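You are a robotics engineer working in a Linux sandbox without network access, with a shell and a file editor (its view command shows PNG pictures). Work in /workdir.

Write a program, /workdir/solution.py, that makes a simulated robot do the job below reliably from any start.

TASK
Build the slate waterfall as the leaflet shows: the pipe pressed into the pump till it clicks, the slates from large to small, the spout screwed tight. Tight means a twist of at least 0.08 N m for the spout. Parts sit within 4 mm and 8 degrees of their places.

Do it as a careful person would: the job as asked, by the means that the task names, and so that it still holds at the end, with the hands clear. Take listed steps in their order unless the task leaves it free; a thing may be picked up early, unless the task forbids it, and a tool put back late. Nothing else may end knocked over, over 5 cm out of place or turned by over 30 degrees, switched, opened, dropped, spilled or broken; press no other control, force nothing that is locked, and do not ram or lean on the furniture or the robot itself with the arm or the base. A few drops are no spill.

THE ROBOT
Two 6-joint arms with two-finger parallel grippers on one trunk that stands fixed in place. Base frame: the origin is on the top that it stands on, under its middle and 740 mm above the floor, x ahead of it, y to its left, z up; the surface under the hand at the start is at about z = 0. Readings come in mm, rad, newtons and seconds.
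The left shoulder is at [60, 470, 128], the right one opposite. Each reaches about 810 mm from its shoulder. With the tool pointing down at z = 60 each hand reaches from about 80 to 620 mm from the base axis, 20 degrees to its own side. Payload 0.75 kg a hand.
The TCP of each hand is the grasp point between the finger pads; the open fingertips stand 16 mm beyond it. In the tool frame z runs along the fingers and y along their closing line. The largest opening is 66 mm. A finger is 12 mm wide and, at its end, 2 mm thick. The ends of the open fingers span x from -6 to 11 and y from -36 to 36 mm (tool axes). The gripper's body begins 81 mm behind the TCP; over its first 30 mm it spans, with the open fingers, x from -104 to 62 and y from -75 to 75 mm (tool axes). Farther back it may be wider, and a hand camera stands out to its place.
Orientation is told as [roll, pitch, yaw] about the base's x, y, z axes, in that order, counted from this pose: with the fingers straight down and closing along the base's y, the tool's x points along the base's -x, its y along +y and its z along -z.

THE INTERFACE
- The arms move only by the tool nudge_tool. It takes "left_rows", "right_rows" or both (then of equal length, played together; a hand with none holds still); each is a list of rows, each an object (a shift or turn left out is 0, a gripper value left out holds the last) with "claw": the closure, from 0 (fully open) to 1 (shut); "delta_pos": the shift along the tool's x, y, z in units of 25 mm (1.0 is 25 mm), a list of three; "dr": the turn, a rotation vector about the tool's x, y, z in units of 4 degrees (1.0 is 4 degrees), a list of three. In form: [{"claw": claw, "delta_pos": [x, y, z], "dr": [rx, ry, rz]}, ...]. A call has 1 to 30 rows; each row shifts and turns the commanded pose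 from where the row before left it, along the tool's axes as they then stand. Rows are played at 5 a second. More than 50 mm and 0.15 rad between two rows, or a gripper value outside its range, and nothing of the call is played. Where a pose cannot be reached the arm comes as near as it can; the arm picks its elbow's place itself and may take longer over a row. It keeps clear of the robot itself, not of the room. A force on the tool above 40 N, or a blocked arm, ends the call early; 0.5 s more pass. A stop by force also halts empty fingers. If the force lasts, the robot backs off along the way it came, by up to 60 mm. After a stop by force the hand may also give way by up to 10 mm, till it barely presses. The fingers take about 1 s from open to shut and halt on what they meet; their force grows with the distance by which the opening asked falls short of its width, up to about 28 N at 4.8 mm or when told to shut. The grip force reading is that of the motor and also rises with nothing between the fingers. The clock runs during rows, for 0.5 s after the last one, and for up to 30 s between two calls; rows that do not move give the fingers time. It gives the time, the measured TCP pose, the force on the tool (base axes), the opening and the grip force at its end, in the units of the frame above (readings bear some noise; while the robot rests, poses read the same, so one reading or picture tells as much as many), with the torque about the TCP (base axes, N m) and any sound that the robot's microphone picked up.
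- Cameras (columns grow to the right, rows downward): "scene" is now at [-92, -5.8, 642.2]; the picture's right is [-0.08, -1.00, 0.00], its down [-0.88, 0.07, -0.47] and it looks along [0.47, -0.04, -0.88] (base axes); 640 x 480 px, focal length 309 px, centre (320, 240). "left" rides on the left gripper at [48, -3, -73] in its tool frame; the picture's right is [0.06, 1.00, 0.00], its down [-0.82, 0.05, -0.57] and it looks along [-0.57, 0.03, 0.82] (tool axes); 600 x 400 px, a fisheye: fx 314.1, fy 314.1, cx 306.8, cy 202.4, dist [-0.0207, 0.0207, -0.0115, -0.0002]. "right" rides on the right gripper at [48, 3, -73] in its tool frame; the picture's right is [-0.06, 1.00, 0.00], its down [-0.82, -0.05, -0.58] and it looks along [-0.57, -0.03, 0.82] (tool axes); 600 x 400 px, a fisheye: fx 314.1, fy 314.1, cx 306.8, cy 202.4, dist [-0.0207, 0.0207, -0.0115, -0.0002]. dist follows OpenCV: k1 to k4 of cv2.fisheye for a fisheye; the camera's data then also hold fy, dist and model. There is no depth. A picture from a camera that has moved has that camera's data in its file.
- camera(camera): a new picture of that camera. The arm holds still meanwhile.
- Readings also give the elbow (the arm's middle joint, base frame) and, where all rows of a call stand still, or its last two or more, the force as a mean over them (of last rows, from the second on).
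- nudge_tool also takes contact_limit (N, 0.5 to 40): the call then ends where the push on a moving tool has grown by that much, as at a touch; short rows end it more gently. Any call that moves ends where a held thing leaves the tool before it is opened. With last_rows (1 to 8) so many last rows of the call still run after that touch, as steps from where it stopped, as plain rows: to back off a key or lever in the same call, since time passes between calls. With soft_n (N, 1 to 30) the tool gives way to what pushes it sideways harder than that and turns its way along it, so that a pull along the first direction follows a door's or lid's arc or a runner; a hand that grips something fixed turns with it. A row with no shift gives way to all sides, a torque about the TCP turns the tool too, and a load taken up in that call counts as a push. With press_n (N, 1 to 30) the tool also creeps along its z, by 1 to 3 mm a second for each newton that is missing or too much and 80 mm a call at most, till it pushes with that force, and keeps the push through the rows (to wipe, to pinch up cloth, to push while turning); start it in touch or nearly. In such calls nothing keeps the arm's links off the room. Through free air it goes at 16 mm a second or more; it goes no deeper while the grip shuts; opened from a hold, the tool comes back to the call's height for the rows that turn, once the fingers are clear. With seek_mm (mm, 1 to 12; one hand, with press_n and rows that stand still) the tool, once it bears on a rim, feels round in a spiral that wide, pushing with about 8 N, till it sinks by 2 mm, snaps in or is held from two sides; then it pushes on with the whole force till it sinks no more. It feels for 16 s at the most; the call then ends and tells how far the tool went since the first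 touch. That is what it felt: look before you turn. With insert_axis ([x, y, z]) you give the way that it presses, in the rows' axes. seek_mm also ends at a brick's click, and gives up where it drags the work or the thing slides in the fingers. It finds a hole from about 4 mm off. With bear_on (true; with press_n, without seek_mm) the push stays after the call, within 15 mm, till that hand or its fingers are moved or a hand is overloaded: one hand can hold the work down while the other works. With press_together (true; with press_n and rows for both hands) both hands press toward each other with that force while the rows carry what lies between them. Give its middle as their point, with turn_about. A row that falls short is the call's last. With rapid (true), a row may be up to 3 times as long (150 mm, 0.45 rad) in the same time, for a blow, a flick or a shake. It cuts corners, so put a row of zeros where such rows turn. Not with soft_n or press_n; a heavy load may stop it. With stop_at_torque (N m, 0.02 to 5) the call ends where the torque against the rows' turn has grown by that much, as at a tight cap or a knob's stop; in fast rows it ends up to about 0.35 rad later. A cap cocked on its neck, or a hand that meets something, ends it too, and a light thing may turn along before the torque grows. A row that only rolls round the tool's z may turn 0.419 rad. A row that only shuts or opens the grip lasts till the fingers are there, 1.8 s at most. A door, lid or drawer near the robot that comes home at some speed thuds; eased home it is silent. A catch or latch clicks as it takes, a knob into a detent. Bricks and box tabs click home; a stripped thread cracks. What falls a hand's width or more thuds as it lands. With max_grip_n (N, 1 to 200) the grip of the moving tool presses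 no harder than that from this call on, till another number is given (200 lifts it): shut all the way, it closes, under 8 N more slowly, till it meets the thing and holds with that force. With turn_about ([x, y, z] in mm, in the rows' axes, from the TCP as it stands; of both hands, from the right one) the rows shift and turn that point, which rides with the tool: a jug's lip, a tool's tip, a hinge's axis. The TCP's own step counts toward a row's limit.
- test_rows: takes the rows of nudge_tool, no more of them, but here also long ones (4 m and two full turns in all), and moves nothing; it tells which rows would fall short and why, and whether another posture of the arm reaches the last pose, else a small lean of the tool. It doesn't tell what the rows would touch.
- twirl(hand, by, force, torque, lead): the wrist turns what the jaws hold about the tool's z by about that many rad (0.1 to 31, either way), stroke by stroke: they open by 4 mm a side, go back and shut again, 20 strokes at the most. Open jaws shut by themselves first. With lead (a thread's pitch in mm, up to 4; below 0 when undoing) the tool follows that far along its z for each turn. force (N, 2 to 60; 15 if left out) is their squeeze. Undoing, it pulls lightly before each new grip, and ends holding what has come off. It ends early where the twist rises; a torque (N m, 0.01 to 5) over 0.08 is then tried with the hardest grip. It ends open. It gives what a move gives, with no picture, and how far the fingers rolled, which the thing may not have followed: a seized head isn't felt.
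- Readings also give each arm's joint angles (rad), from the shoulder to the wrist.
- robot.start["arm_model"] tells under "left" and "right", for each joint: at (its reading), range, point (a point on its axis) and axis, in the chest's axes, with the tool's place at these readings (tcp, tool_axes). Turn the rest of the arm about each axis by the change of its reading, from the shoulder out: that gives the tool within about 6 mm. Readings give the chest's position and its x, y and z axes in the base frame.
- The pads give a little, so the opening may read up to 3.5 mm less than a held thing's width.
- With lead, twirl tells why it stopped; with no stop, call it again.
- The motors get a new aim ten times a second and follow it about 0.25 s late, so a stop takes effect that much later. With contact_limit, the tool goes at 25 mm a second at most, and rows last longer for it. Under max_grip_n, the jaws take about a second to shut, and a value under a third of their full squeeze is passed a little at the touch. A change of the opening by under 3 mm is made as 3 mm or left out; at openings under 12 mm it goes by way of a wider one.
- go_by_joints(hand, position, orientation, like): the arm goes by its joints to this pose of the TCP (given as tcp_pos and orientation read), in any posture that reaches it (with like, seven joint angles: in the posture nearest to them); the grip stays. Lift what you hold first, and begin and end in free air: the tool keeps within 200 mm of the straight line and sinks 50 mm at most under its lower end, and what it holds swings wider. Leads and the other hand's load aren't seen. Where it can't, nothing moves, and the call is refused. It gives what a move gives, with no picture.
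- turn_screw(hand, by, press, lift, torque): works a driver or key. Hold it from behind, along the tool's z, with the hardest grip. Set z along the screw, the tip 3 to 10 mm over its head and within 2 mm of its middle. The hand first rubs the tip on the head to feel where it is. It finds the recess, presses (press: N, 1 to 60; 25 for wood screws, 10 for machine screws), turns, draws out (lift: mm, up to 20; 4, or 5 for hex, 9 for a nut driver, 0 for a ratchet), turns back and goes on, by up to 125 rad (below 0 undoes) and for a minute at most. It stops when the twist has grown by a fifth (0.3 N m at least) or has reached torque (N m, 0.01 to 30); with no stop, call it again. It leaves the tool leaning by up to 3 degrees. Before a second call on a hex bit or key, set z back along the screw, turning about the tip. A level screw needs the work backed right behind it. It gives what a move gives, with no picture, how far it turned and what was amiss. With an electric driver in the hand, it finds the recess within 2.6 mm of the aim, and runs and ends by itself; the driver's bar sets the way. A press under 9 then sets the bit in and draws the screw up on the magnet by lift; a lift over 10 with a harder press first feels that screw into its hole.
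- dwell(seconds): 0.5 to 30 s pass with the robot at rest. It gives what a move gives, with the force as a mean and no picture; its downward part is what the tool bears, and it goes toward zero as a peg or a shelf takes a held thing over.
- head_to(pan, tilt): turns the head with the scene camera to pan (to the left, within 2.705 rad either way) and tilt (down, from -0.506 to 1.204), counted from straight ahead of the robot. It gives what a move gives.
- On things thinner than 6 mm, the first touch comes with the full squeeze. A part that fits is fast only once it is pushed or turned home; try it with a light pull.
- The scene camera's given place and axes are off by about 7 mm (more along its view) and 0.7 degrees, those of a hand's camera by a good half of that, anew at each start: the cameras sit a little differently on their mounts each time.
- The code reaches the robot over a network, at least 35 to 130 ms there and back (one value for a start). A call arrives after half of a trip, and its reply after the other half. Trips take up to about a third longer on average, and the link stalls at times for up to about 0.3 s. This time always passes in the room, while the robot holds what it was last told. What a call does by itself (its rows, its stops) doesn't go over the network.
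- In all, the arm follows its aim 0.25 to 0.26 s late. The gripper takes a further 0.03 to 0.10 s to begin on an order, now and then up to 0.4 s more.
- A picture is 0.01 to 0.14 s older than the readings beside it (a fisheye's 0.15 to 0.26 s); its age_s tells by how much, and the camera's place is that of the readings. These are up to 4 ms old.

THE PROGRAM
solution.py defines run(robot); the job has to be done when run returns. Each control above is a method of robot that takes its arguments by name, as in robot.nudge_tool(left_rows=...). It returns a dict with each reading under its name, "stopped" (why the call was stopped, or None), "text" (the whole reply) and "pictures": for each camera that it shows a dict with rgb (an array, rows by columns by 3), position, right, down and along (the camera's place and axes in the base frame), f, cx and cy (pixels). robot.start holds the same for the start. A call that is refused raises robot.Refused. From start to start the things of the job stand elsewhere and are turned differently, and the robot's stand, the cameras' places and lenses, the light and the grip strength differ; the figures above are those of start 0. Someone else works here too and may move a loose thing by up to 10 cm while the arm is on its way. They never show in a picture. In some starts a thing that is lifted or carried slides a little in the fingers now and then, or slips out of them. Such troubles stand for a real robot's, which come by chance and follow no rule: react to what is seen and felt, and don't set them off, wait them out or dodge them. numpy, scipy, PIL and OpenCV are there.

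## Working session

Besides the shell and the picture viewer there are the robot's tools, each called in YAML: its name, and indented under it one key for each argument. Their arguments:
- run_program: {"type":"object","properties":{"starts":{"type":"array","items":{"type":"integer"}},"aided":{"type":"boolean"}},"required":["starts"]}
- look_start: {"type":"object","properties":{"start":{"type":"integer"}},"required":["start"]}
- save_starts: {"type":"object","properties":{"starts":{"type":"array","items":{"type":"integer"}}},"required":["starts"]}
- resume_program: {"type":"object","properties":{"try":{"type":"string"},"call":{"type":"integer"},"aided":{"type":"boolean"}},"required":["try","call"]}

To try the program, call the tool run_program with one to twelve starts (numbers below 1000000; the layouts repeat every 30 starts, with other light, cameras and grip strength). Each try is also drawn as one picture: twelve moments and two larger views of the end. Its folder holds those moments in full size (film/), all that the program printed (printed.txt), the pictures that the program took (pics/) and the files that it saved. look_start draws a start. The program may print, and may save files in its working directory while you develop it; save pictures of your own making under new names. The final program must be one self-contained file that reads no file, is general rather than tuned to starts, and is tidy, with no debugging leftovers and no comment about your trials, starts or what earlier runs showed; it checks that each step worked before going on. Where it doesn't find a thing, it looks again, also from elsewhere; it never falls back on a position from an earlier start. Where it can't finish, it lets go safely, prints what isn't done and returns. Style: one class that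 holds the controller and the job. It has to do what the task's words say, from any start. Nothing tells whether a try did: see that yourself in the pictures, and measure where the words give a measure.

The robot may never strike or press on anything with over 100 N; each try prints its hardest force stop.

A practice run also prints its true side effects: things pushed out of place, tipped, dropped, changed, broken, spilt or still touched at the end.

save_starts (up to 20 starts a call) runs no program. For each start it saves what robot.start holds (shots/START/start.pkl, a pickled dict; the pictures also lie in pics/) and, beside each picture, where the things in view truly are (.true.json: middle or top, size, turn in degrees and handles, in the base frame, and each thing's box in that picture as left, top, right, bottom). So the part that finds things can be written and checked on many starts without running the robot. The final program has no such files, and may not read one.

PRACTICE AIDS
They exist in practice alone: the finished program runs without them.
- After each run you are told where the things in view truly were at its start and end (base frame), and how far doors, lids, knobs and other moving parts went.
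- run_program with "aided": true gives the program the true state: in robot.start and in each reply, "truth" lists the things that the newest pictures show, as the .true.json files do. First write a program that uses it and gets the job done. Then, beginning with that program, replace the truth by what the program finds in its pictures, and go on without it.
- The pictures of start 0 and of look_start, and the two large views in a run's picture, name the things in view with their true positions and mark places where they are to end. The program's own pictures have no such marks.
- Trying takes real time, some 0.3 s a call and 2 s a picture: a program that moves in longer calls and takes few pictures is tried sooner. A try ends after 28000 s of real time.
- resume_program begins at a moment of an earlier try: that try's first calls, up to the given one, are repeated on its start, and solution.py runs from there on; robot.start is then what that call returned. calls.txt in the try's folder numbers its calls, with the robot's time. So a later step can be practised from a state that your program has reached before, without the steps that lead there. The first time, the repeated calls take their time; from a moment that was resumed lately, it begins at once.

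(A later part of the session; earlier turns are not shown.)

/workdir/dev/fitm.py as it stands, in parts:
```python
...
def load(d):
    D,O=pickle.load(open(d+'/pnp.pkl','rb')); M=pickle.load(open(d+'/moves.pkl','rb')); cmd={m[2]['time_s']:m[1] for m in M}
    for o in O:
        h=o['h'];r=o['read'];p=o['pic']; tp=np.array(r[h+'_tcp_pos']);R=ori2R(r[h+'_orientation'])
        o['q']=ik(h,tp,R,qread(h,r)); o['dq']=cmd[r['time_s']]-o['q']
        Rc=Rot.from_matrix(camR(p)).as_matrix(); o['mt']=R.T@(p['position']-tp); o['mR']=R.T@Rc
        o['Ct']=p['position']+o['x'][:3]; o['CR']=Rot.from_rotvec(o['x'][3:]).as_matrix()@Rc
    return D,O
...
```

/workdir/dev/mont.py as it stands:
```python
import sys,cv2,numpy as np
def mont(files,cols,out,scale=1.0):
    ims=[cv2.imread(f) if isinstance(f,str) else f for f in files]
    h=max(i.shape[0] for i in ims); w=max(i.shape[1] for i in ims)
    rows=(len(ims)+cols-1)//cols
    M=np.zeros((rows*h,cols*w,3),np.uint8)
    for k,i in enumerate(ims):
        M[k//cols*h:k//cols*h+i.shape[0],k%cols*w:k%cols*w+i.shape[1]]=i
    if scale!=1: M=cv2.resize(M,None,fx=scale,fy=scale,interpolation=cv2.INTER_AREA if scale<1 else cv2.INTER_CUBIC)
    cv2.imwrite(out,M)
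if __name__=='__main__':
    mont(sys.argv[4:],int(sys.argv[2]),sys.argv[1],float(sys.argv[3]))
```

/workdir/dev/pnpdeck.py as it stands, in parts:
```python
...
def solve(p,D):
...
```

View /workdir/view/a.png

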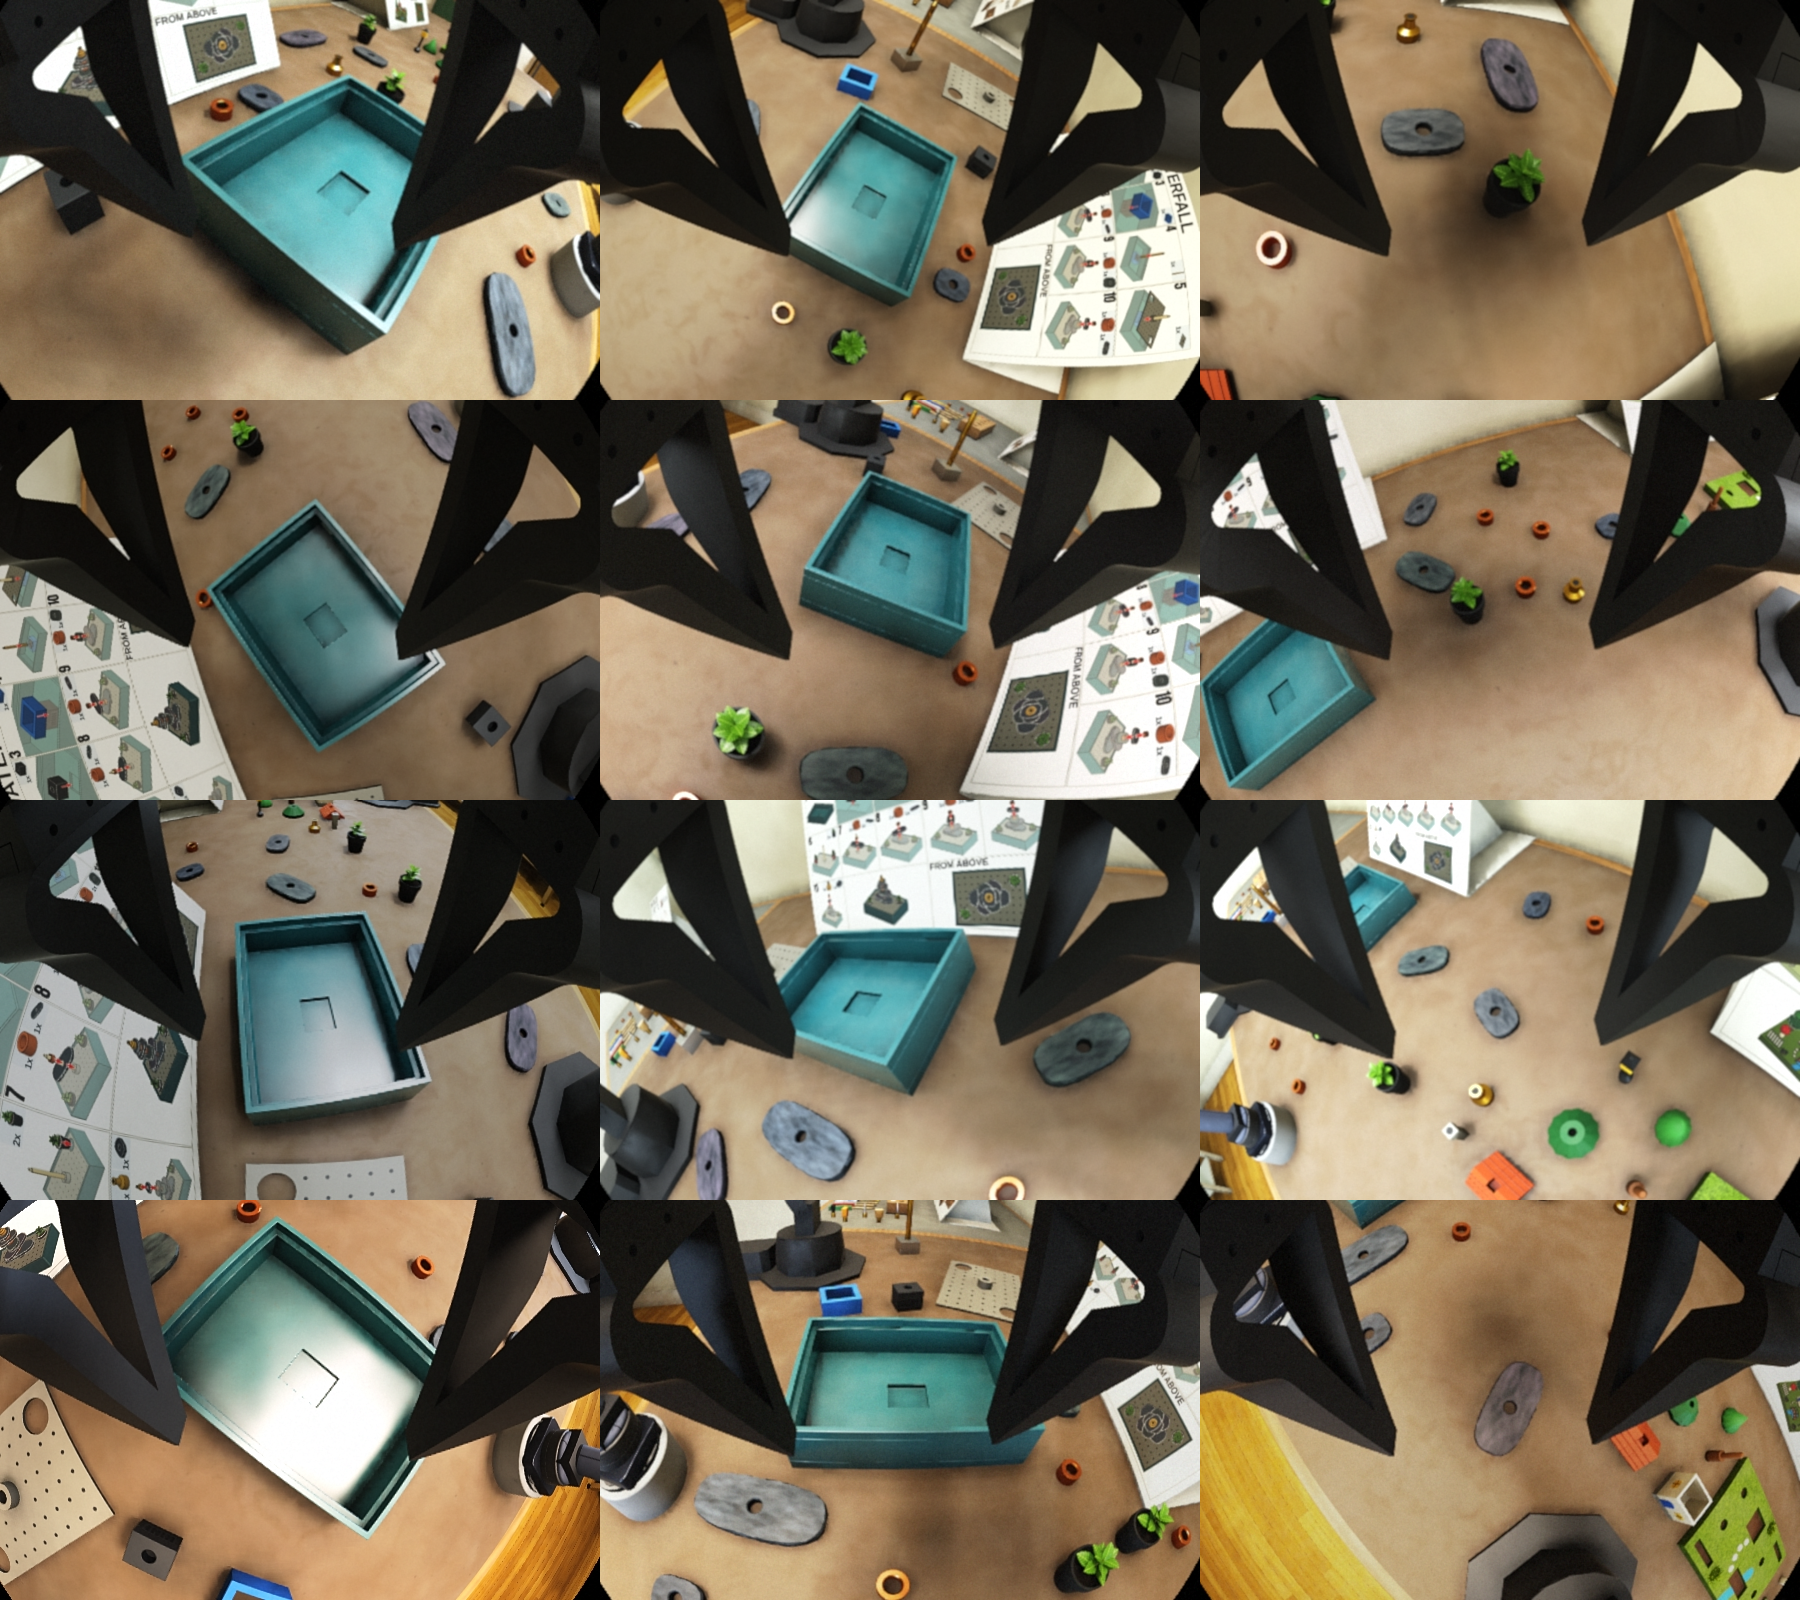

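```bash
mkdir -p /workdir/src; cd /workdir/src; cat > a_math.py <<'E'
"""Builds the slate waterfall: pump, jacket, pipe, deck, cups, slates with spacers, spout."""
import math
from types import SimpleNamespace as Record

import cv2
import numpy as np
from scipy.spatial.transform import Rotation

# ---------------------------------------------------------------- poses and the arms' kinematics
# Lengths are in mm, angles in rad. A pose is a 4 x 4 matrix. Joint vectors leave out the
# dummy joint and count about the same axes on both arms.

HANDS = ("left", "right")
OTHER = {"left": "right", "right": "left"}
UP = np.array([0.0, 0.0, 1.0])
TOOL_DOWN = np.diag([-1.0, 1.0, -1.0])
SHOULDER = {"left": np.array([60.0, 470.0, 128.0]), "right": np.array([60.0, -470.0, 128.0])}
JOINT_SIGN = {"left": np.array([-1, 1, 1, -1, 1, -1]), "right": np.ones(6)}
JOINT_LOW = np.array([-3.054, -1.815, 0.30, -3.054, -1.832, -3.054])
JOINT_HIGH = np.array([3.054, 1.221, 3.106, 3.054, 2.199, 3.054])
UPPER_ARM = np.array([59.5, 0.0, 300.0])
FOREARM = 300.0
HAND_LENGTH = 199.8
FULL_OPENING = 66.0


def turn(axis, angle):
    """Rotation matrix about a base axis (0, 1, 2); an array of angles gives a stack of them."""
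    angle = np.asarray(angle, float)
    out = np.zeros(angle.shape + (3, 3))
    i, j = (axis + 1) % 3, (axis + 2) % 3
    out[..., axis, axis] = 1
    out[..., i, i] = out[..., j, j] = np.cos(angle)
    out[..., j, i] = np.sin(angle)
    out[..., i, j] = -out[..., j, i]
    return out


def from_rotvec(vector):
    return Rotation.from_rotvec(vector).as_matrix()


def to_rotvec(matrix):
    return Rotation.from_matrix(matrix).as_rotvec()


def wrap(angle, period=2 * math.pi):
    return (angle + period / 2) % period - period / 2


def norm(vectors):
    return np.linalg.norm(vectors, axis=-1)


def make_pose(position=(0, 0, 0), rotation=np.eye(3)):
    pose = np.eye(4)
    pose[:3, :3], pose[:3, 3] = rotation, position
    return pose


def upright(x, y, z=0.0, yaw=0.0):
    return make_pose((x, y, z), turn(2, yaw))


def inverse(pose):
    return make_pose(-pose[:3, :3].T @ pose[:3, 3], pose[:3, :3].T)


def apply(pose, points):
    return np.asarray(points, float) @ pose[:3, :3].T + pose[:3, 3]


def shifted(pose, step):
    return make_pose(pose[:3, 3] + step, pose[:3, :3])


def yaw_of(pose):
    return math.atan2(pose[1, 0], pose[0, 0])


def tilt_of(pose):
    return math.acos(min(1.0, abs(pose[2, 2])))


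def tool_axes(heading, lean=0.0, roll=0.0):
    """Fingers down, the camera looking toward `heading`; `lean` swings the fingertips that way."""
    return turn(2, heading) @ turn(1, -lean) @ turn(0, roll) @ TOOL_DOWN


def chain(hand, q):
    """Elbow, wrist, TCP and tool axes for joint angles q (one vector or a stack)."""
    q = np.asarray(q, float)
    upper = turn(2, q[..., 0]) @ turn(1, q[..., 1])
    fore = upper @ turn(1, q[..., 2])
    axes = fore @ turn(2, q[..., 3]) @ turn(1, q[..., 4]) @ turn(2, q[..., 5])
    elbow = SHOULDER[hand] + upper @ UPPER_ARM
    wrist = elbow + FOREARM * fore[..., 2]
    return elbow, wrist, wrist + HAND_LENGTH * axes[..., 2], axes


def forward(hand, q):
    return make_pose(*chain(hand, q)[2:])


def backward(hand, pose, flipped=False):
    """Joint angles with the elbow up that give this pose, or None beyond the reach."""
    wrist = pose[:3, 3] - HAND_LENGTH * pose[:3, 2] - SHOULDER[hand]
    upper, span = norm(UPPER_ARM), norm(wrist)
    if not 40 < span < upper + FOREARM:
        return None
    slope = math.atan2(norm(wrist[:2]), wrist[2])
    shoulder = slope - math.acos((upper ** 2 + span ** 2 - FOREARM ** 2) / (2 * upper * span))
    shoulder -= math.atan2(UPPER_ARM[0], UPPER_ARM[2])
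    fore = slope + math.acos((FOREARM ** 2 + span ** 2 - upper ** 2) / (2 * FOREARM * span))
    waist = math.atan2(wrist[1], wrist[0])
    rest = (turn(2, waist) @ turn(1, fore)).T @ pose[:3, :3]
    roll, bend = math.atan2(rest[1, 2], rest[0, 2]), math.acos(np.clip(rest[2, 2], -1, 1))
    spin = math.atan2(rest[2, 1], -rest[2, 0])
    if flipped:
        roll, bend, spin = wrap(roll + math.pi), -bend, wrap(spin + math.pi)
    return np.array([waist, shoulder, fore - shoulder, roll, bend, spin])


# An arm's calibration: joint offsets, the camera's shift and turn on its mount, the base's shift
# and tilt, and the sag of shoulder and elbow at full stretch. These are their expected sizes.
CALIBRATION_SPREAD = np.r_[np.radians([1.0, 0.6, 0.6, 2.5, 2.0, 2.5]), [3.5] * 3, np.radians([0.4] * 3),
                           [2.5, 2.5, 1.5], np.radians([0.12, 0.12]), np.radians([0.3, 0.3])]


def joint_errors(q, calibration):
    errors = np.zeros_like(q) + calibration[:6]
    fore = np.sin(q[..., 1] + q[..., 2])
    errors[..., 1] += calibration[17] * (np.sin(q[..., 1] + 0.2) + fore) / 2
    errors[..., 2] += calibration[18] * fore
    return errors


def base_error(hand, calibration):
    tilt = turn(0, calibration[15]) @ turn(1, calibration[16])
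    return make_pose(SHOULDER[hand] - tilt @ SHOULDER[hand] + calibration[12:15], tilt)


def true_tool(hand, q, calibration):
    """Where the TCP and the tool axes truly are when the motors read q."""
    base = base_error(hand, calibration)
    tcp, axes = chain(hand, q + joint_errors(q, calibration))[2:]
    return apply(base, tcp), base[:3, :3] @ axes


def true_mount(mount, calibration):
    return make_pose(mount[:3, 3] + calibration[6:9], from_rotvec(calibration[9:12]) @ mount[:3, :3])


# ---------------------------------------------------------------- cameras

def project(lens, points):
    """Pixels of points given in the camera's frame."""
    x, y, z = np.moveaxis(points, -1, 0)
    if lens.dist is None:
        scale = 1 / np.maximum(z, 1e-3)
    else:
        radius = np.hypot(x, y) + 1e-9
        angle = np.minimum(np.arctan2(radius, z), 1.45)
        scale = angle * np.polyval(np.r_[lens.dist[::-1], 1], angle ** 2) / radius
    return np.stack([lens.cx + lens.fx * scale * x, lens.cy + lens.fy * scale * y], -1)


def pixels(view, points):
    return project(view.lens, (np.asarray(points, float) - view.pose[:3, 3]) @ view.pose[:3, :3])


def sample(image, uv):
    """Interpolated values of an image at pixels uv (any shape), zero outside of it."""
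    flat = np.asarray(uv, np.float32).reshape(-1, 2)
    padded = np.zeros((-(-max(len(flat), 1) // 512) * 512, 2), np.float32)
    padded[:len(flat)] = flat
    values = cv2.remap(image, padded.reshape(-1, 512, 2), None, cv2.INTER_LINEAR)
    return values.reshape((-1,) + image.shape[2:])[:len(flat)].reshape(uv.shape[:-1] + image.shape[2:])


def blur(image, sigma):
    return cv2.GaussianBlur(image, (0, 0), sigma)


def tones(rgb):
    """Log brightness, redness and blueness."""
    red, green, blue = np.moveaxis(np.log(rgb.astype(np.float32) + 12), -1, 0)
    return np.stack([(red + green + blue) / 3, red - green, blue - green], -1)


def make_view(picture):
    lens = Record(fx=picture["f"], fy=picture.get("fy", picture["f"]), cx=picture["cx"], cy=picture["cy"],
                  dist=np.array(picture["dist"]) if picture.get("dist") is not None else None)
    axes = from_rotvec(to_rotvec(np.array([picture["right"], picture["down"], picture["along"]]).T))
    rgb = blur(np.asarray(picture["rgb"], np.float32), 0.7)
    free = np.zeros(rgb.shape[:2], np.float32)
    free[3:-3, 3:-3] = 1
    if lens.dist is not None:
        rows, columns = np.indices(free.shape)
        free[np.hypot(columns - lens.cx, rows - lens.cy) > 1.02 * lens.fx] = 0
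    return Record(lens=lens, pose=make_pose(picture["position"], axes), rgb=rgb, tones=tones(rgb), free=free,
                  hand=None, q=None, fields={})


E
cat > b_edges.py <<'E'
# ---------------------------------------------------------------- fitting the edges of a part to pictures
# A shape is a table of edge samples: point, tangent, and the normals of the two faces that meet
# there. The sample shows where either face is turned to the camera. Round parts also list the
# pieces of their profile (radius and height at both ends), whose flanks depend on the viewpoint.

def loop(outline, z, faces="top", step=3.0):
    """Samples along an outline that runs anticlockwise round solid matter (clockwise round a hole)."""
    ring = np.vstack([outline, outline[:1]])
    along = np.r_[0, np.cumsum(norm(np.diff(ring, axis=0)))]
    count = int(np.clip(along[-1] / step, 24, 150))
    at = (np.arange(count) + 0.5) / count * along[-1]

    def point(s):
        return np.c_[np.interp(s, along, ring[:, 0]), np.interp(s, along, ring[:, 1]), np.full(count, z)]

    tangents = point(at + 0.3) - point(at - 0.3)
    tangents /= norm(tangents)[:, None]
    outward = np.cross(tangents, UP)
    return np.c_[point(at), tangents, outward, np.tile(UP, (count, 1)) if faces == "top" else outward]


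def circle(diameter, centre=(0, 0), count=48):
    angles = np.arange(count) * 2 * math.pi / count
    return centre + diameter / 2 * np.c_[np.cos(angles), np.sin(angles)]


def rectangle(length, width):
    return np.array([(1, -1), (1, 1), (-1, 1), (-1, -1)]) * (length / 2, width / 2)


def box_edges(length, width, height, step=3.0):
    outline = rectangle(length, width)
    posts = [[x, y, z, 0, 0, 1, np.sign(x), 0, 0, 0, np.sign(y), 0]
             for x, y in outline for z in np.arange(step, height - step / 2, step)]
    return np.vstack([loop(outline, height, "top", step), loop(outline, 0, "side", step), posts])


def flanks(profile, eye):
    """Samples along the outline of a round part as it is seen from `eye` (in its own frame)."""
    rows = []
    heading, distance = math.atan2(eye[1], eye[0]), norm(eye[:2]) + 1e-6
    for r0, z0, r1, z1 in profile:
        slope = (r1 - r0) / (z1 - z0)
        cosine = (r0 + slope * (eye[2] - z0)) / distance
        for side in (-1, 1) if abs(cosine) < 0.9 else ():
            angle = heading + side * math.acos(cosine)
            outward = np.array([math.cos(angle), math.sin(angle), 0])
            for z in np.linspace(z0, z1, int(np.clip(abs(z1 - z0) / 2, 3, 30)) + 2)[1:-1]:
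                point = outward * (r0 + slope * (z - z0)) + z * UP
                tangent = (outward * slope + UP) / math.hypot(slope, 1)
                rows.append(np.r_[point, tangent, outward, eye - point])
    return np.array(rows).reshape(-1, 12)


def visible_edges(view, shape, pose):
    """The samples that face the camera: points, pixels, normals in the picture, which lie on the outline."""
    eye = apply(inverse(pose), view.pose[:3, 3])
    table = np.vstack([shape.edges, flanks(shape.profile, eye)])
    sight = eye - table[:, :3]
    sight /= norm(sight)[:, None]
    facing = np.c_[(sight * table[:, 6:9]).sum(1), (sight * table[:, 9:]).sum(1)]
    shown = facing.max(1) > 0.06
    table, outline = table[shown], ((facing.min(1) < 0.06) | (table[:, 11] == 0))[shown]
    uv = pixels(view, apply(pose, table[:, :3]))
    tangent = pixels(view, apply(pose, table[:, :3] + 0.2 * table[:, 3:6])) - uv
    normals = tangent[:, ::-1] * (1, -1) / (norm(tangent)[:, None] + 1e-9)
    outward = pixels(view, apply(pose, table[:, :3] + 0.2 * table[:, 6:9])) - uv
    normals *= np.where((outward * normals).sum(1) < 0, -1, 1)[:, None]
    return table[:, :3], uv, normals, outline


def edge_field(view, sigma):
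    """Direction (as a doubled angle) and distinctness (0 to 1) of the colour edges at one scale."""
    if sigma not in view.fields:
        image = blur(view.tones * np.float32([1, 0.8, 0.8]), sigma)
        du, dv = (cv2.Sobel(image, cv2.CV_32F, *order) / 8 for order in ((1, 0), (0, 1)))
        uu, vv, uv = (du * du).sum(2), (dv * dv).sum(2), (du * dv).sum(2)
        field = np.dstack([uu - vv, 2 * uv]) / (uu + vv + (0.06 / (sigma + 0.7)) ** 2)[..., None]
        view.fields[sigma] = field * view.free[..., None]
    return view.fields[sigma]


def search(view, shape, pose, reach, turns=(0.0,)):
    """The pose, slid by up to `reach` in its own plane and turned by one of `turns`, whose edges match best."""
    size = norm(pose[:3, 3] - view.pose[:3, 3]) / view.lens.fx
    for stride, sigma, span in ((2.5 * size, 1.6, reach), (0.8 * size, 0.5, 3.5 * size)):
        steps = np.arange(-math.ceil(span / stride), math.ceil(span / stride) + 1) * stride
        grid = np.stack(np.meshgrid(steps, steps), -1).reshape(-1, 2)
        grid = grid[norm(grid) <= span + stride / 2]
        best = (-2.0, pose)
        for angle in turns:
            turned = pose @ upright(0, 0, 0, angle)
            points, uv, normals, _ = visible_edges(view, shape, turned)
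            slide = np.stack([pixels(view, apply(turned, points + axis)) - uv for axis in np.eye(3)[:2]])
            doubled = np.c_[normals[:, 0] ** 2 - normals[:, 1] ** 2, 2 * normals.prod(1)]
            scores = (sample(edge_field(view, sigma), uv + np.tensordot(grid, slide, 1)) * doubled).sum(2).mean(1)
            if scores.max() > best[0]:
                best = (scores.max(), turned @ upright(*grid[scores.argmax()]))
        pose = best[1]
        turns = np.array([-0.5, 0, 0.5]) * (turns[1] - turns[0]) if len(turns) > 1 else turns
    return pose, best[0]


def match_edges(view, shape, pose, reach, tone=None):
    """Looks up to `reach` pixels across each sample for an edge; with `tone`, only across the outline,
    for a drop in that mix of tones."""
    points, uv, normals, outline = visible_edges(view, shape, pose)
    offsets = np.arange(-reach - 1.5, reach + 1.6, 0.5)
    lines = uv[:, None] + offsets[:, None] * normals[:, None]
    seen = sample(view.free, lines[:, np.abs(offsets) <= 3]).min(1) > 0.99
    seen &= outline if tone is not None else True
    along = normals[:, None, ::-1] * (1, -1)
    image = view.rgb if tone is None else view.tones
    colours = sum(sample(image, lines + side * along) for side in (-1, 0, 1)) / 3
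    step = colours[:, 2:] - colours[:, :-2]
    if tone is None:
        strength = norm(step) / (colours.mean((1, 2))[:, None] + 25) / 1.7
    else:
        strength = -step @ tone
    strength = strength * (sample(view.free, lines[:, 1:-1]) > 0.99)
    before, middle, after = strength[:, :-2], strength[:, 1:-1], strength[:, 2:]
    peaks = np.where((middle > before) & (middle >= after), np.maximum(middle, 0), 0)
    best = (np.sqrt(peaks) * np.exp(-0.7 * (offsets[2:-2] / reach) ** 2)).argmax(1)
    rows = np.arange(len(best))
    before, middle, after = before[rows, best], middle[rows, best], after[rows, best]
    offset = offsets[2:-2][best] + np.clip(0.25 * (after - before) / (2 * middle - before - after + 1e-9), -0.5, 0.5)
    weight = np.clip((peaks[rows, best] - 0.015) / 0.06, 0, 1)
    return Record(view=view, points=points[seen], uv=(uv + offset[:, None] * normals)[seen], normals=normals[seen],
                  weight=weight[seen], offset=offset[seen], total=max(len(points), 1))


def fit(views, shape, pose, spread, reaches=(4, 3, 2), tone=None, prior=None):
    """Moves a pose till the shape's edges lie on those in the views. `spread` tells how far it is expected
    to shift along, and to turn about, the shape's axes at its middle; zero fixes that freedom."""
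    prior = pose if prior is None else prior
    centre = upright(0, 0, shape.middle)
    free = np.flatnonzero(spread)
    spread = np.asarray(spread, float)[free]

    def moved(change):
        full = np.zeros(6)
        full[free] = change * spread
        return prior @ centre @ make_pose(full[:3], from_rotvec(full[3:])) @ inverse(centre)

    def misfit(change):
        there = moved(change)
        return np.concatenate([((pixels(m.view, apply(there, m.points)) - m.uv) * m.normals).sum(1) for m in matches])

    start = inverse(prior @ centre) @ pose @ centre
    change = np.r_[start[:3, 3], to_rotvec(start[:3, :3])][free] / spread
    for reach in reaches:
        matches = [match_edges(view, shape, moved(change), reach, tone) for view in views]
        strength = np.concatenate([m.weight for m in matches])
        errors = misfit(change)
        slopes = np.stack([(misfit(change + 1e-3 * axis) - errors) * 1e3 for axis in np.eye(len(free))], 1)
        step = np.zeros(len(free))
        for width in np.linspace(reach, max(0.3 * reach, 0.6), 4):
            weights = strength / (1 + ((errors + slopes @ step) / width) ** 2) ** 2 / max(1.0, width) ** 2
            normal = slopes.T @ (slopes * weights[:, None]) + np.eye(len(free))
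            step = -np.linalg.solve(normal, slopes.T @ (weights * errors) + change)
        change = change + step
    errors = misfit(change)
    agree = np.minimum(strength * 2, 1) * (np.abs(errors) < 1.0)
    for match, part in zip(matches, np.split(agree, np.cumsum([len(m.weight) for m in matches])[:-1])):
        match.agree = part
    doubt = np.zeros(6)
    doubt[free] = np.sqrt(np.diag(np.linalg.inv(normal))) * spread
    return Record(pose=moved(change), support=agree.sum() / (len(agree) + 3), doubt=doubt, matches=matches,
                  seen=len(agree) / sum(m.total for m in matches))


E
cd ..; cat > dev/lib.py <<'E'
import glob,pickle,sys
sys.path.insert(0,'/workdir/dev')
from mont import mont
for _f in sorted(glob.glob('/workdir/src/[a-z]_*.py')): exec(compile(open(_f).read(),_f,'exec'))
np.set_printoptions(precision=2,suppress=True,linewidth=170)
def truth_of(L):
    T={}
    for l in L:
        for t in l.get('truth',[]): T[(t['name'],tuple(t['centre']))]=t
    return list(T.values())
def tpose(t): return upright(t['centre'][0],t['centre'][1],t['foot_top_z'][0],math.radians(t['yaw']))
def draw(view,items,scale=1,crop=None):
    im=cv2.resize(np.uint8(np.clip(view.rgb[:,:,::-1]*(0.6+0.4*view.free[...,None]),0,255)),None,fx=scale,fy=scale,interpolation=cv2.INTER_CUBIC)
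    for shape,pose,col in items:
        for u,v in visible_edges(view,shape,pose)[1]:
            if abs(u)<2000 and abs(v)<2000: cv2.circle(im,(int(((u+.5)*scale-.5)*16),int(((v+.5)*scale-.5)*16)),10,col,-1,cv2.LINE_AA,4)
    if crop is not None:
        c,r=crop; im=cv2.getRectSubPix(im,(int(2*r*scale),int(2*r*scale)),(float(c[0]*scale),float(c[1]*scale)))
    return np.ascontiguousarray(im[::-1,::-1]) if view.lens.dist is not None else im
E
cat > dev/t8.py <<'E'
from lib import *
def darkmask(v):
    m=(v.rgb.max(2)<45).astype(np.uint8); m=cv2.morphologyEx(m,cv2.MORPH_OPEN,np.ones((9,9)))
    n,l=cv2.connectedComponents(m); out=np.zeros_like(m)
    for k in np.unique(l[-5]):
        if k and (l==k).sum()>8000: out|=(l==k)
    v.free*=1-cv2.dilate(out,np.ones((9,9)))
B=Record(edges=box_edges(220,160,56,5),profile=[],middle=56)
if __name__=='__main__':
  ims=[];R=[]
  for s in (31,33,36,37,38,41,45,49,53,58):
    L=pickle.load(open(f'runs/011_start{s}/log.pkl','rb')); T=[t for t in truth_of(L) if t['name']=='waterfall basin'][0]; o=[]
    for i in (3,4,5,6,7,15,16,17,18,19):
        v=make_view(list(L[i]['pictures'].values())[0]); darkmask(v)
        p,sc=search(v,B,tpose(T),45,np.radians(np.arange(-6,7,2)))
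        f=fit([v],B,p,[30,30,8,.05,.05,.1],(14,10,8,5,3),tone=np.array([0,-1,0.3]))
        f=fit([v],B,f.pose,[30,30,8,.05,.05,.1],(3,2,2))
        o.append('%.2f/%.2f'%(f.support,f.seen))
        if f.support>0.7: R.append((s,i,f.pose))
        if i in(5,16): ims.append(draw(v,[(B,f.pose,(0,0,255))]))
    print(s,*o)
  mont(ims[:9],3,'view/a.png'); pickle.dump(R,open('dev/basinfits.pkl','wb'))
E
time python3 dev/t8.py
```

```text
31 0.50/0.60 0.97/0.83 0.90/0.94 0.96/0.67 0.98/0.81 0.95/0.86 0.80/0.93 0.97/0.75 0.97/0.74 0.93/0.88
33 0.98/0.85 0.98/0.82 0.67/1.00 0.76/0.72 0.66/0.83 0.97/0.57 0.94/0.75 0.98/0.82 0.89/0.80 0.84/0.75
36 0.80/0.53 0.98/0.91 0.73/1.00 0.97/0.74 0.98/0.92 0.67/0.87 0.70/1.00 0.95/0.85 0.84/0.83 0.80/0.93
37 0.97/0.72 0.91/0.48 0.69/0.63 0.91/0.81 0.80/0.74 0.97/0.65 0.70/0.86 0.90/1.00 0.94/0.70 0.94/0.84
38 0.87/0.61 0.73/1.00 0.92/0.76 0.45/0.93 0.97/0.85 0.70/0.95 0.96/0.78 0.97/0.75 0.96/0.83 0.69/0.90
41 0.90/0.64 0.57/0.84 0.81/0.87 0.86/0.69 0.95/1.00 0.92/0.77 0.79/0.89 0.78/0.67 0.94/0.80 0.90/0.78
45 0.59/0.66 0.84/0.96 0.92/0.94 0.68/0.89 0.97/0.86 0.92/0.83 0.91/0.80 0.95/0.79 0.72/1.00 0.78/0.79
49 0.65/0.66 0.91/0.65 0.78/0.85 0.67/0.85 0.81/0.90 0.89/0.93 0.80/0.92 0.75/0.79 0.75/0.95 0.69/0.69
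53 0.92/0.65 0.97/0.94 0.83/0.95 0.83/0.95 0.88/0.69 0.67/0.87 0.88/1.00 0.77/0.90 0.65/0.80 0.95/0.75
58 0.97/0.49 0.58/0.91 0.97/0.93 0.73/0.82 0.93/0.85 0.88/0.78 0.96/0.71 0.91/0.75 0.80/0.72 0.86/0.72
real	0m9.115s
user	0m12.903s
sys	0m0.235s
```

```bash
cd /workdir; ls; ls src dev runs; cat src/a_math.py
```

```text
dev
pics
runs
shots
solution.py
src
start0
view
dev:
base_explore.py
basinfits.pkl
fitm.py
fitm2.py
kin.py
kin0.py
lib.py
lst.py
mont.py
pnpdeck.py
showlog.py
t1.py
t2.py
t3.py
t4.py
t5.py
t6.py
t7.py
t8.py

runs:
002_start1
004_start0
005_start0
006_start0
006_start22
006_start27
007_start0
008_start0
009_start0
010_start0
011_start31
011_start33
011_start36
011_start37
011_start38
011_start41
011_start45
011_start49
011_start53
011_start58

src:
a_math.py
b_edges.py
"""Builds the slate waterfall: pump, jacket, pipe, deck, cups, slates with spacers, spout."""
import math
from types import SimpleNamespace as Record

import cv2
import numpy as np
from scipy.spatial.transform import Rotation

# ---------------------------------------------------------------- poses and the arms' kinematics
# Lengths are in mm, angles in rad. A pose is a 4 x 4 matrix. Joint vectors leave out the
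# dummy joint and count about the same axes on both arms.

HANDS = ("left", "right")
OTHER = {"left": "right", "right": "left"}
UP = np.array([0.0, 0.0, 1.0])
TOOL_DOWN = np.diag([-1.0, 1.0, -1.0])
SHOULDER = {"left": np.array([60.0, 470.0, 128.0]), "right": np.array([60.0, -470.0, 128.0])}
JOINT_SIGN = {"left": np.array([-1, 1, 1, -1, 1, -1]), "right": np.ones(6)}
JOINT_LOW = np.array([-3.054, -1.815, 0.30, -3.054, -1.832, -3.054])
JOINT_HIGH = np.array([3.054, 1.221, 3.106, 3.054, 2.199, 3.054])
UPPER_ARM = np.array([59.5, 0.0, 300.0])
FOREARM = 300.0
HAND_LENGTH = 199.8
FULL_OPENING = 66.0


def turn(axis, angle):
    """Rotation matrix about a base axis (0, 1, 2); an array of angles gives a stack of them."""
    angle = np.asarray(angle, float)
    out = np.zeros(angle.shape + (3, 3))
    i, j = (axis + 1) % 3, (axis + 2) % 3
    out[..., axis, axis] = 1
    out[..., i, i] = out[..., j, j] = np.cos(angle)
    out[..., j, i] = np.sin(angle)
    out[..., i, j] = -out[..., j, i]
    return out


def from_rotvec(vector):
    return Rotation.from_rotvec(vector).as_matrix()


def to_rotvec(matrix):
    return Rotation.from_matrix(matrix).as_rotvec()


def wrap(angle, period=2 * math.pi):
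    return (angle + period / 2) % period - period / 2


def norm(vectors):
    return np.linalg.norm(vectors, axis=-1)


def make_pose(position=(0, 0, 0), rotation=np.eye(3)):
    pose = np.eye(4)
    pose[:3, :3], pose[:3, 3] = rotation, position
    return pose


def upright(x, y, z=0.0, yaw=0.0):
    return make_pose((x, y, z), turn(2, yaw))


def inverse(pose):
    return make_pose(-pose[:3, :3].T @ pose[:3, 3], pose[:3, :3].T)


def apply(pose, points):
    return np.asarray(points, float) @ pose[:3, :3].T + pose[:3, 3]


def shifted(pose, step):
    return make_pose(pose[:3, 3] + step, pose[:3, :3])


def yaw_of(pose):
    return math.atan2(pose[1, 0], pose[0, 0])


def tilt_of(pose):
    return math.acos(min(1.0, abs(pose[2, 2])))


def tool_axes(heading, lean=0.0, roll=0.0):
    """Fingers down, the camera looking toward `heading`; `lean` swings the fingertips that way."""
    return turn(2, heading) @ turn(1, -lean) @ turn(0, roll) @ TOOL_DOWN


def chain(hand, q):
    """Elbow, wrist, TCP and tool axes for joint angles q (one vector or a stack)."""
    q = np.asarray(q, float)
    upper = turn(2, q[..., 0]) @ turn(1, q[..., 1])
    fore = upper @ turn(1, q[..., 2])
    axes = fore @ turn(2, q[..., 3]) @ turn(1, q[..., 4]) @ turn(2, q[..., 5])
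    elbow = SHOULDER[hand] + upper @ UPPER_ARM
    wrist = elbow + FOREARM * fore[..., 2]
    return elbow, wrist, wrist + HAND_LENGTH * axes[..., 2], axes


def forward(hand, q):
    return make_pose(*chain(hand, q)[2:])


def backward(hand, pose, flipped=False):
    """Joint angles with the elbow up that give this pose, or None beyond the reach."""
    wrist = pose[:3, 3] - HAND_LENGTH * pose[:3, 2] - SHOULDER[hand]
    upper, span = norm(UPPER_ARM), norm(wrist)
    if not 40 < span < upper + FOREARM:
        return None
    slope = math.atan2(norm(wrist[:2]), wrist[2])
    shoulder = slope - math.acos((upper ** 2 + span ** 2 - FOREARM ** 2) / (2 * upper * span))
    shoulder -= math.atan2(UPPER_ARM[0], UPPER_ARM[2])
    fore = slope + math.acos((FOREARM ** 2 + span ** 2 - upper ** 2) / (2 * FOREARM * span))
    waist = math.atan2(wrist[1], wrist[0])
    rest = (turn(2, waist) @ turn(1, fore)).T @ pose[:3, :3]
    roll, bend = math.atan2(rest[1, 2], rest[0, 2]), math.acos(np.clip(rest[2, 2], -1, 1))
    spin = math.atan2(rest[2, 1], -rest[2, 0])
    if flipped:
        roll, bend, spin = wrap(roll + math.pi), -bend, wrap(spin + math.pi)
    return np.array([waist, shoulder, fore - shoulder, roll, bend, spin])


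# An arm's calibration: joint offsets, the camera's shift and turn on its mount, the base's shift
# and tilt, and the sag of shoulder and elbow at full stretch. These are their expected sizes.
CALIBRATION_SPREAD = np.r_[np.radians([1.0, 0.6, 0.6, 2.5, 2.0, 2.5]), [3.5] * 3, np.radians([0.4] * 3),
                           [2.5, 2.5, 1.5], np.radians([0.12, 0.12]), np.radians([0.3, 0.3])]


def joint_errors(q, calibration):
    errors = np.zeros_like(q) + calibration[:6]
    fore = np.sin(q[..., 1] + q[..., 2])
    errors[..., 1] += calibration[17] * (np.sin(q[..., 1] + 0.2) + fore) / 2
    errors[..., 2] += calibration[18] * fore
    return errors


def base_error(hand, calibration):
    tilt = turn(0, calibration[15]) @ turn(1, calibration[16])
    return make_pose(SHOULDER[hand] - tilt @ SHOULDER[hand] + calibration[12:15], tilt)


def true_tool(hand, q, calibration):
    """Where the TCP and the tool axes truly are when the motors read q."""
    base = base_error(hand, calibration)
    tcp, axes = chain(hand, q + joint_errors(q, calibration))[2:]
    return apply(base, tcp), base[:3, :3] @ axes


def true_mount(mount, calibration):
    return make_pose(mount[:3, 3] + calibration[6:9], from_rotvec(calibration[9:12]) @ mount[:3, :3])


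# ---------------------------------------------------------------- cameras

def project(lens, points):
    """Pixels of points given in the camera's frame."""
    x, y, z = np.moveaxis(points, -1, 0)
    if lens.dist is None:
        scale = 1 / np.maximum(z, 1e-3)
    else:
        radius = np.hypot(x, y) + 1e-9
        angle = np.minimum(np.arctan2(radius, z), 1.45)
        scale = angle * np.polyval(np.r_[lens.dist[::-1], 1], angle ** 2) / radius
    return np.stack([lens.cx + lens.fx * scale * x, lens.cy + lens.fy * scale * y], -1)


def pixels(view, points):
    return project(view.lens, (np.asarray(points, float) - view.pose[:3, 3]) @ view.pose[:3, :3])


def sample(image, uv):
    """Interpolated values of an image at pixels uv (any shape), zero outside of it."""
    flat = np.asarray(uv, np.float32).reshape(-1, 2)
    padded = np.zeros((-(-max(len(flat), 1) // 512) * 512, 2), np.float32)
    padded[:len(flat)] = flat
    values = cv2.remap(image, padded.reshape(-1, 512, 2), None, cv2.INTER_LINEAR)
    return values.reshape((-1,) + image.shape[2:])[:len(flat)].reshape(uv.shape[:-1] + image.shape[2:])


def blur(image, sigma):
    return cv2.GaussianBlur(image, (0, 0), sigma)


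def tones(rgb):
    """Log brightness, redness and blueness."""
    red, green, blue = np.moveaxis(np.log(rgb.astype(np.float32) + 12), -1, 0)
    return np.stack([(red + green + blue) / 3, red - green, blue - green], -1)


def make_view(picture):
    lens = Record(fx=picture["f"], fy=picture.get("fy", picture["f"]), cx=picture["cx"], cy=picture["cy"],
                  dist=np.array(picture["dist"]) if picture.get("dist") is not None else None)
    axes = from_rotvec(to_rotvec(np.array([picture["right"], picture["down"], picture["along"]]).T))
    rgb = blur(np.asarray(picture["rgb"], np.float32), 0.7)
    free = np.zeros(rgb.shape[:2], np.float32)
    free[3:-3, 3:-3] = 1
    if lens.dist is not None:
        rows, columns = np.indices(free.shape)
        free[np.hypot(columns - lens.cx, rows - lens.cy) > 1.02 * lens.fx] = 0
    return Record(lens=lens, pose=make_pose(picture["position"], axes), rgb=rgb, tones=tones(rgb), free=free,
                  hand=None, q=None, fields={})
```

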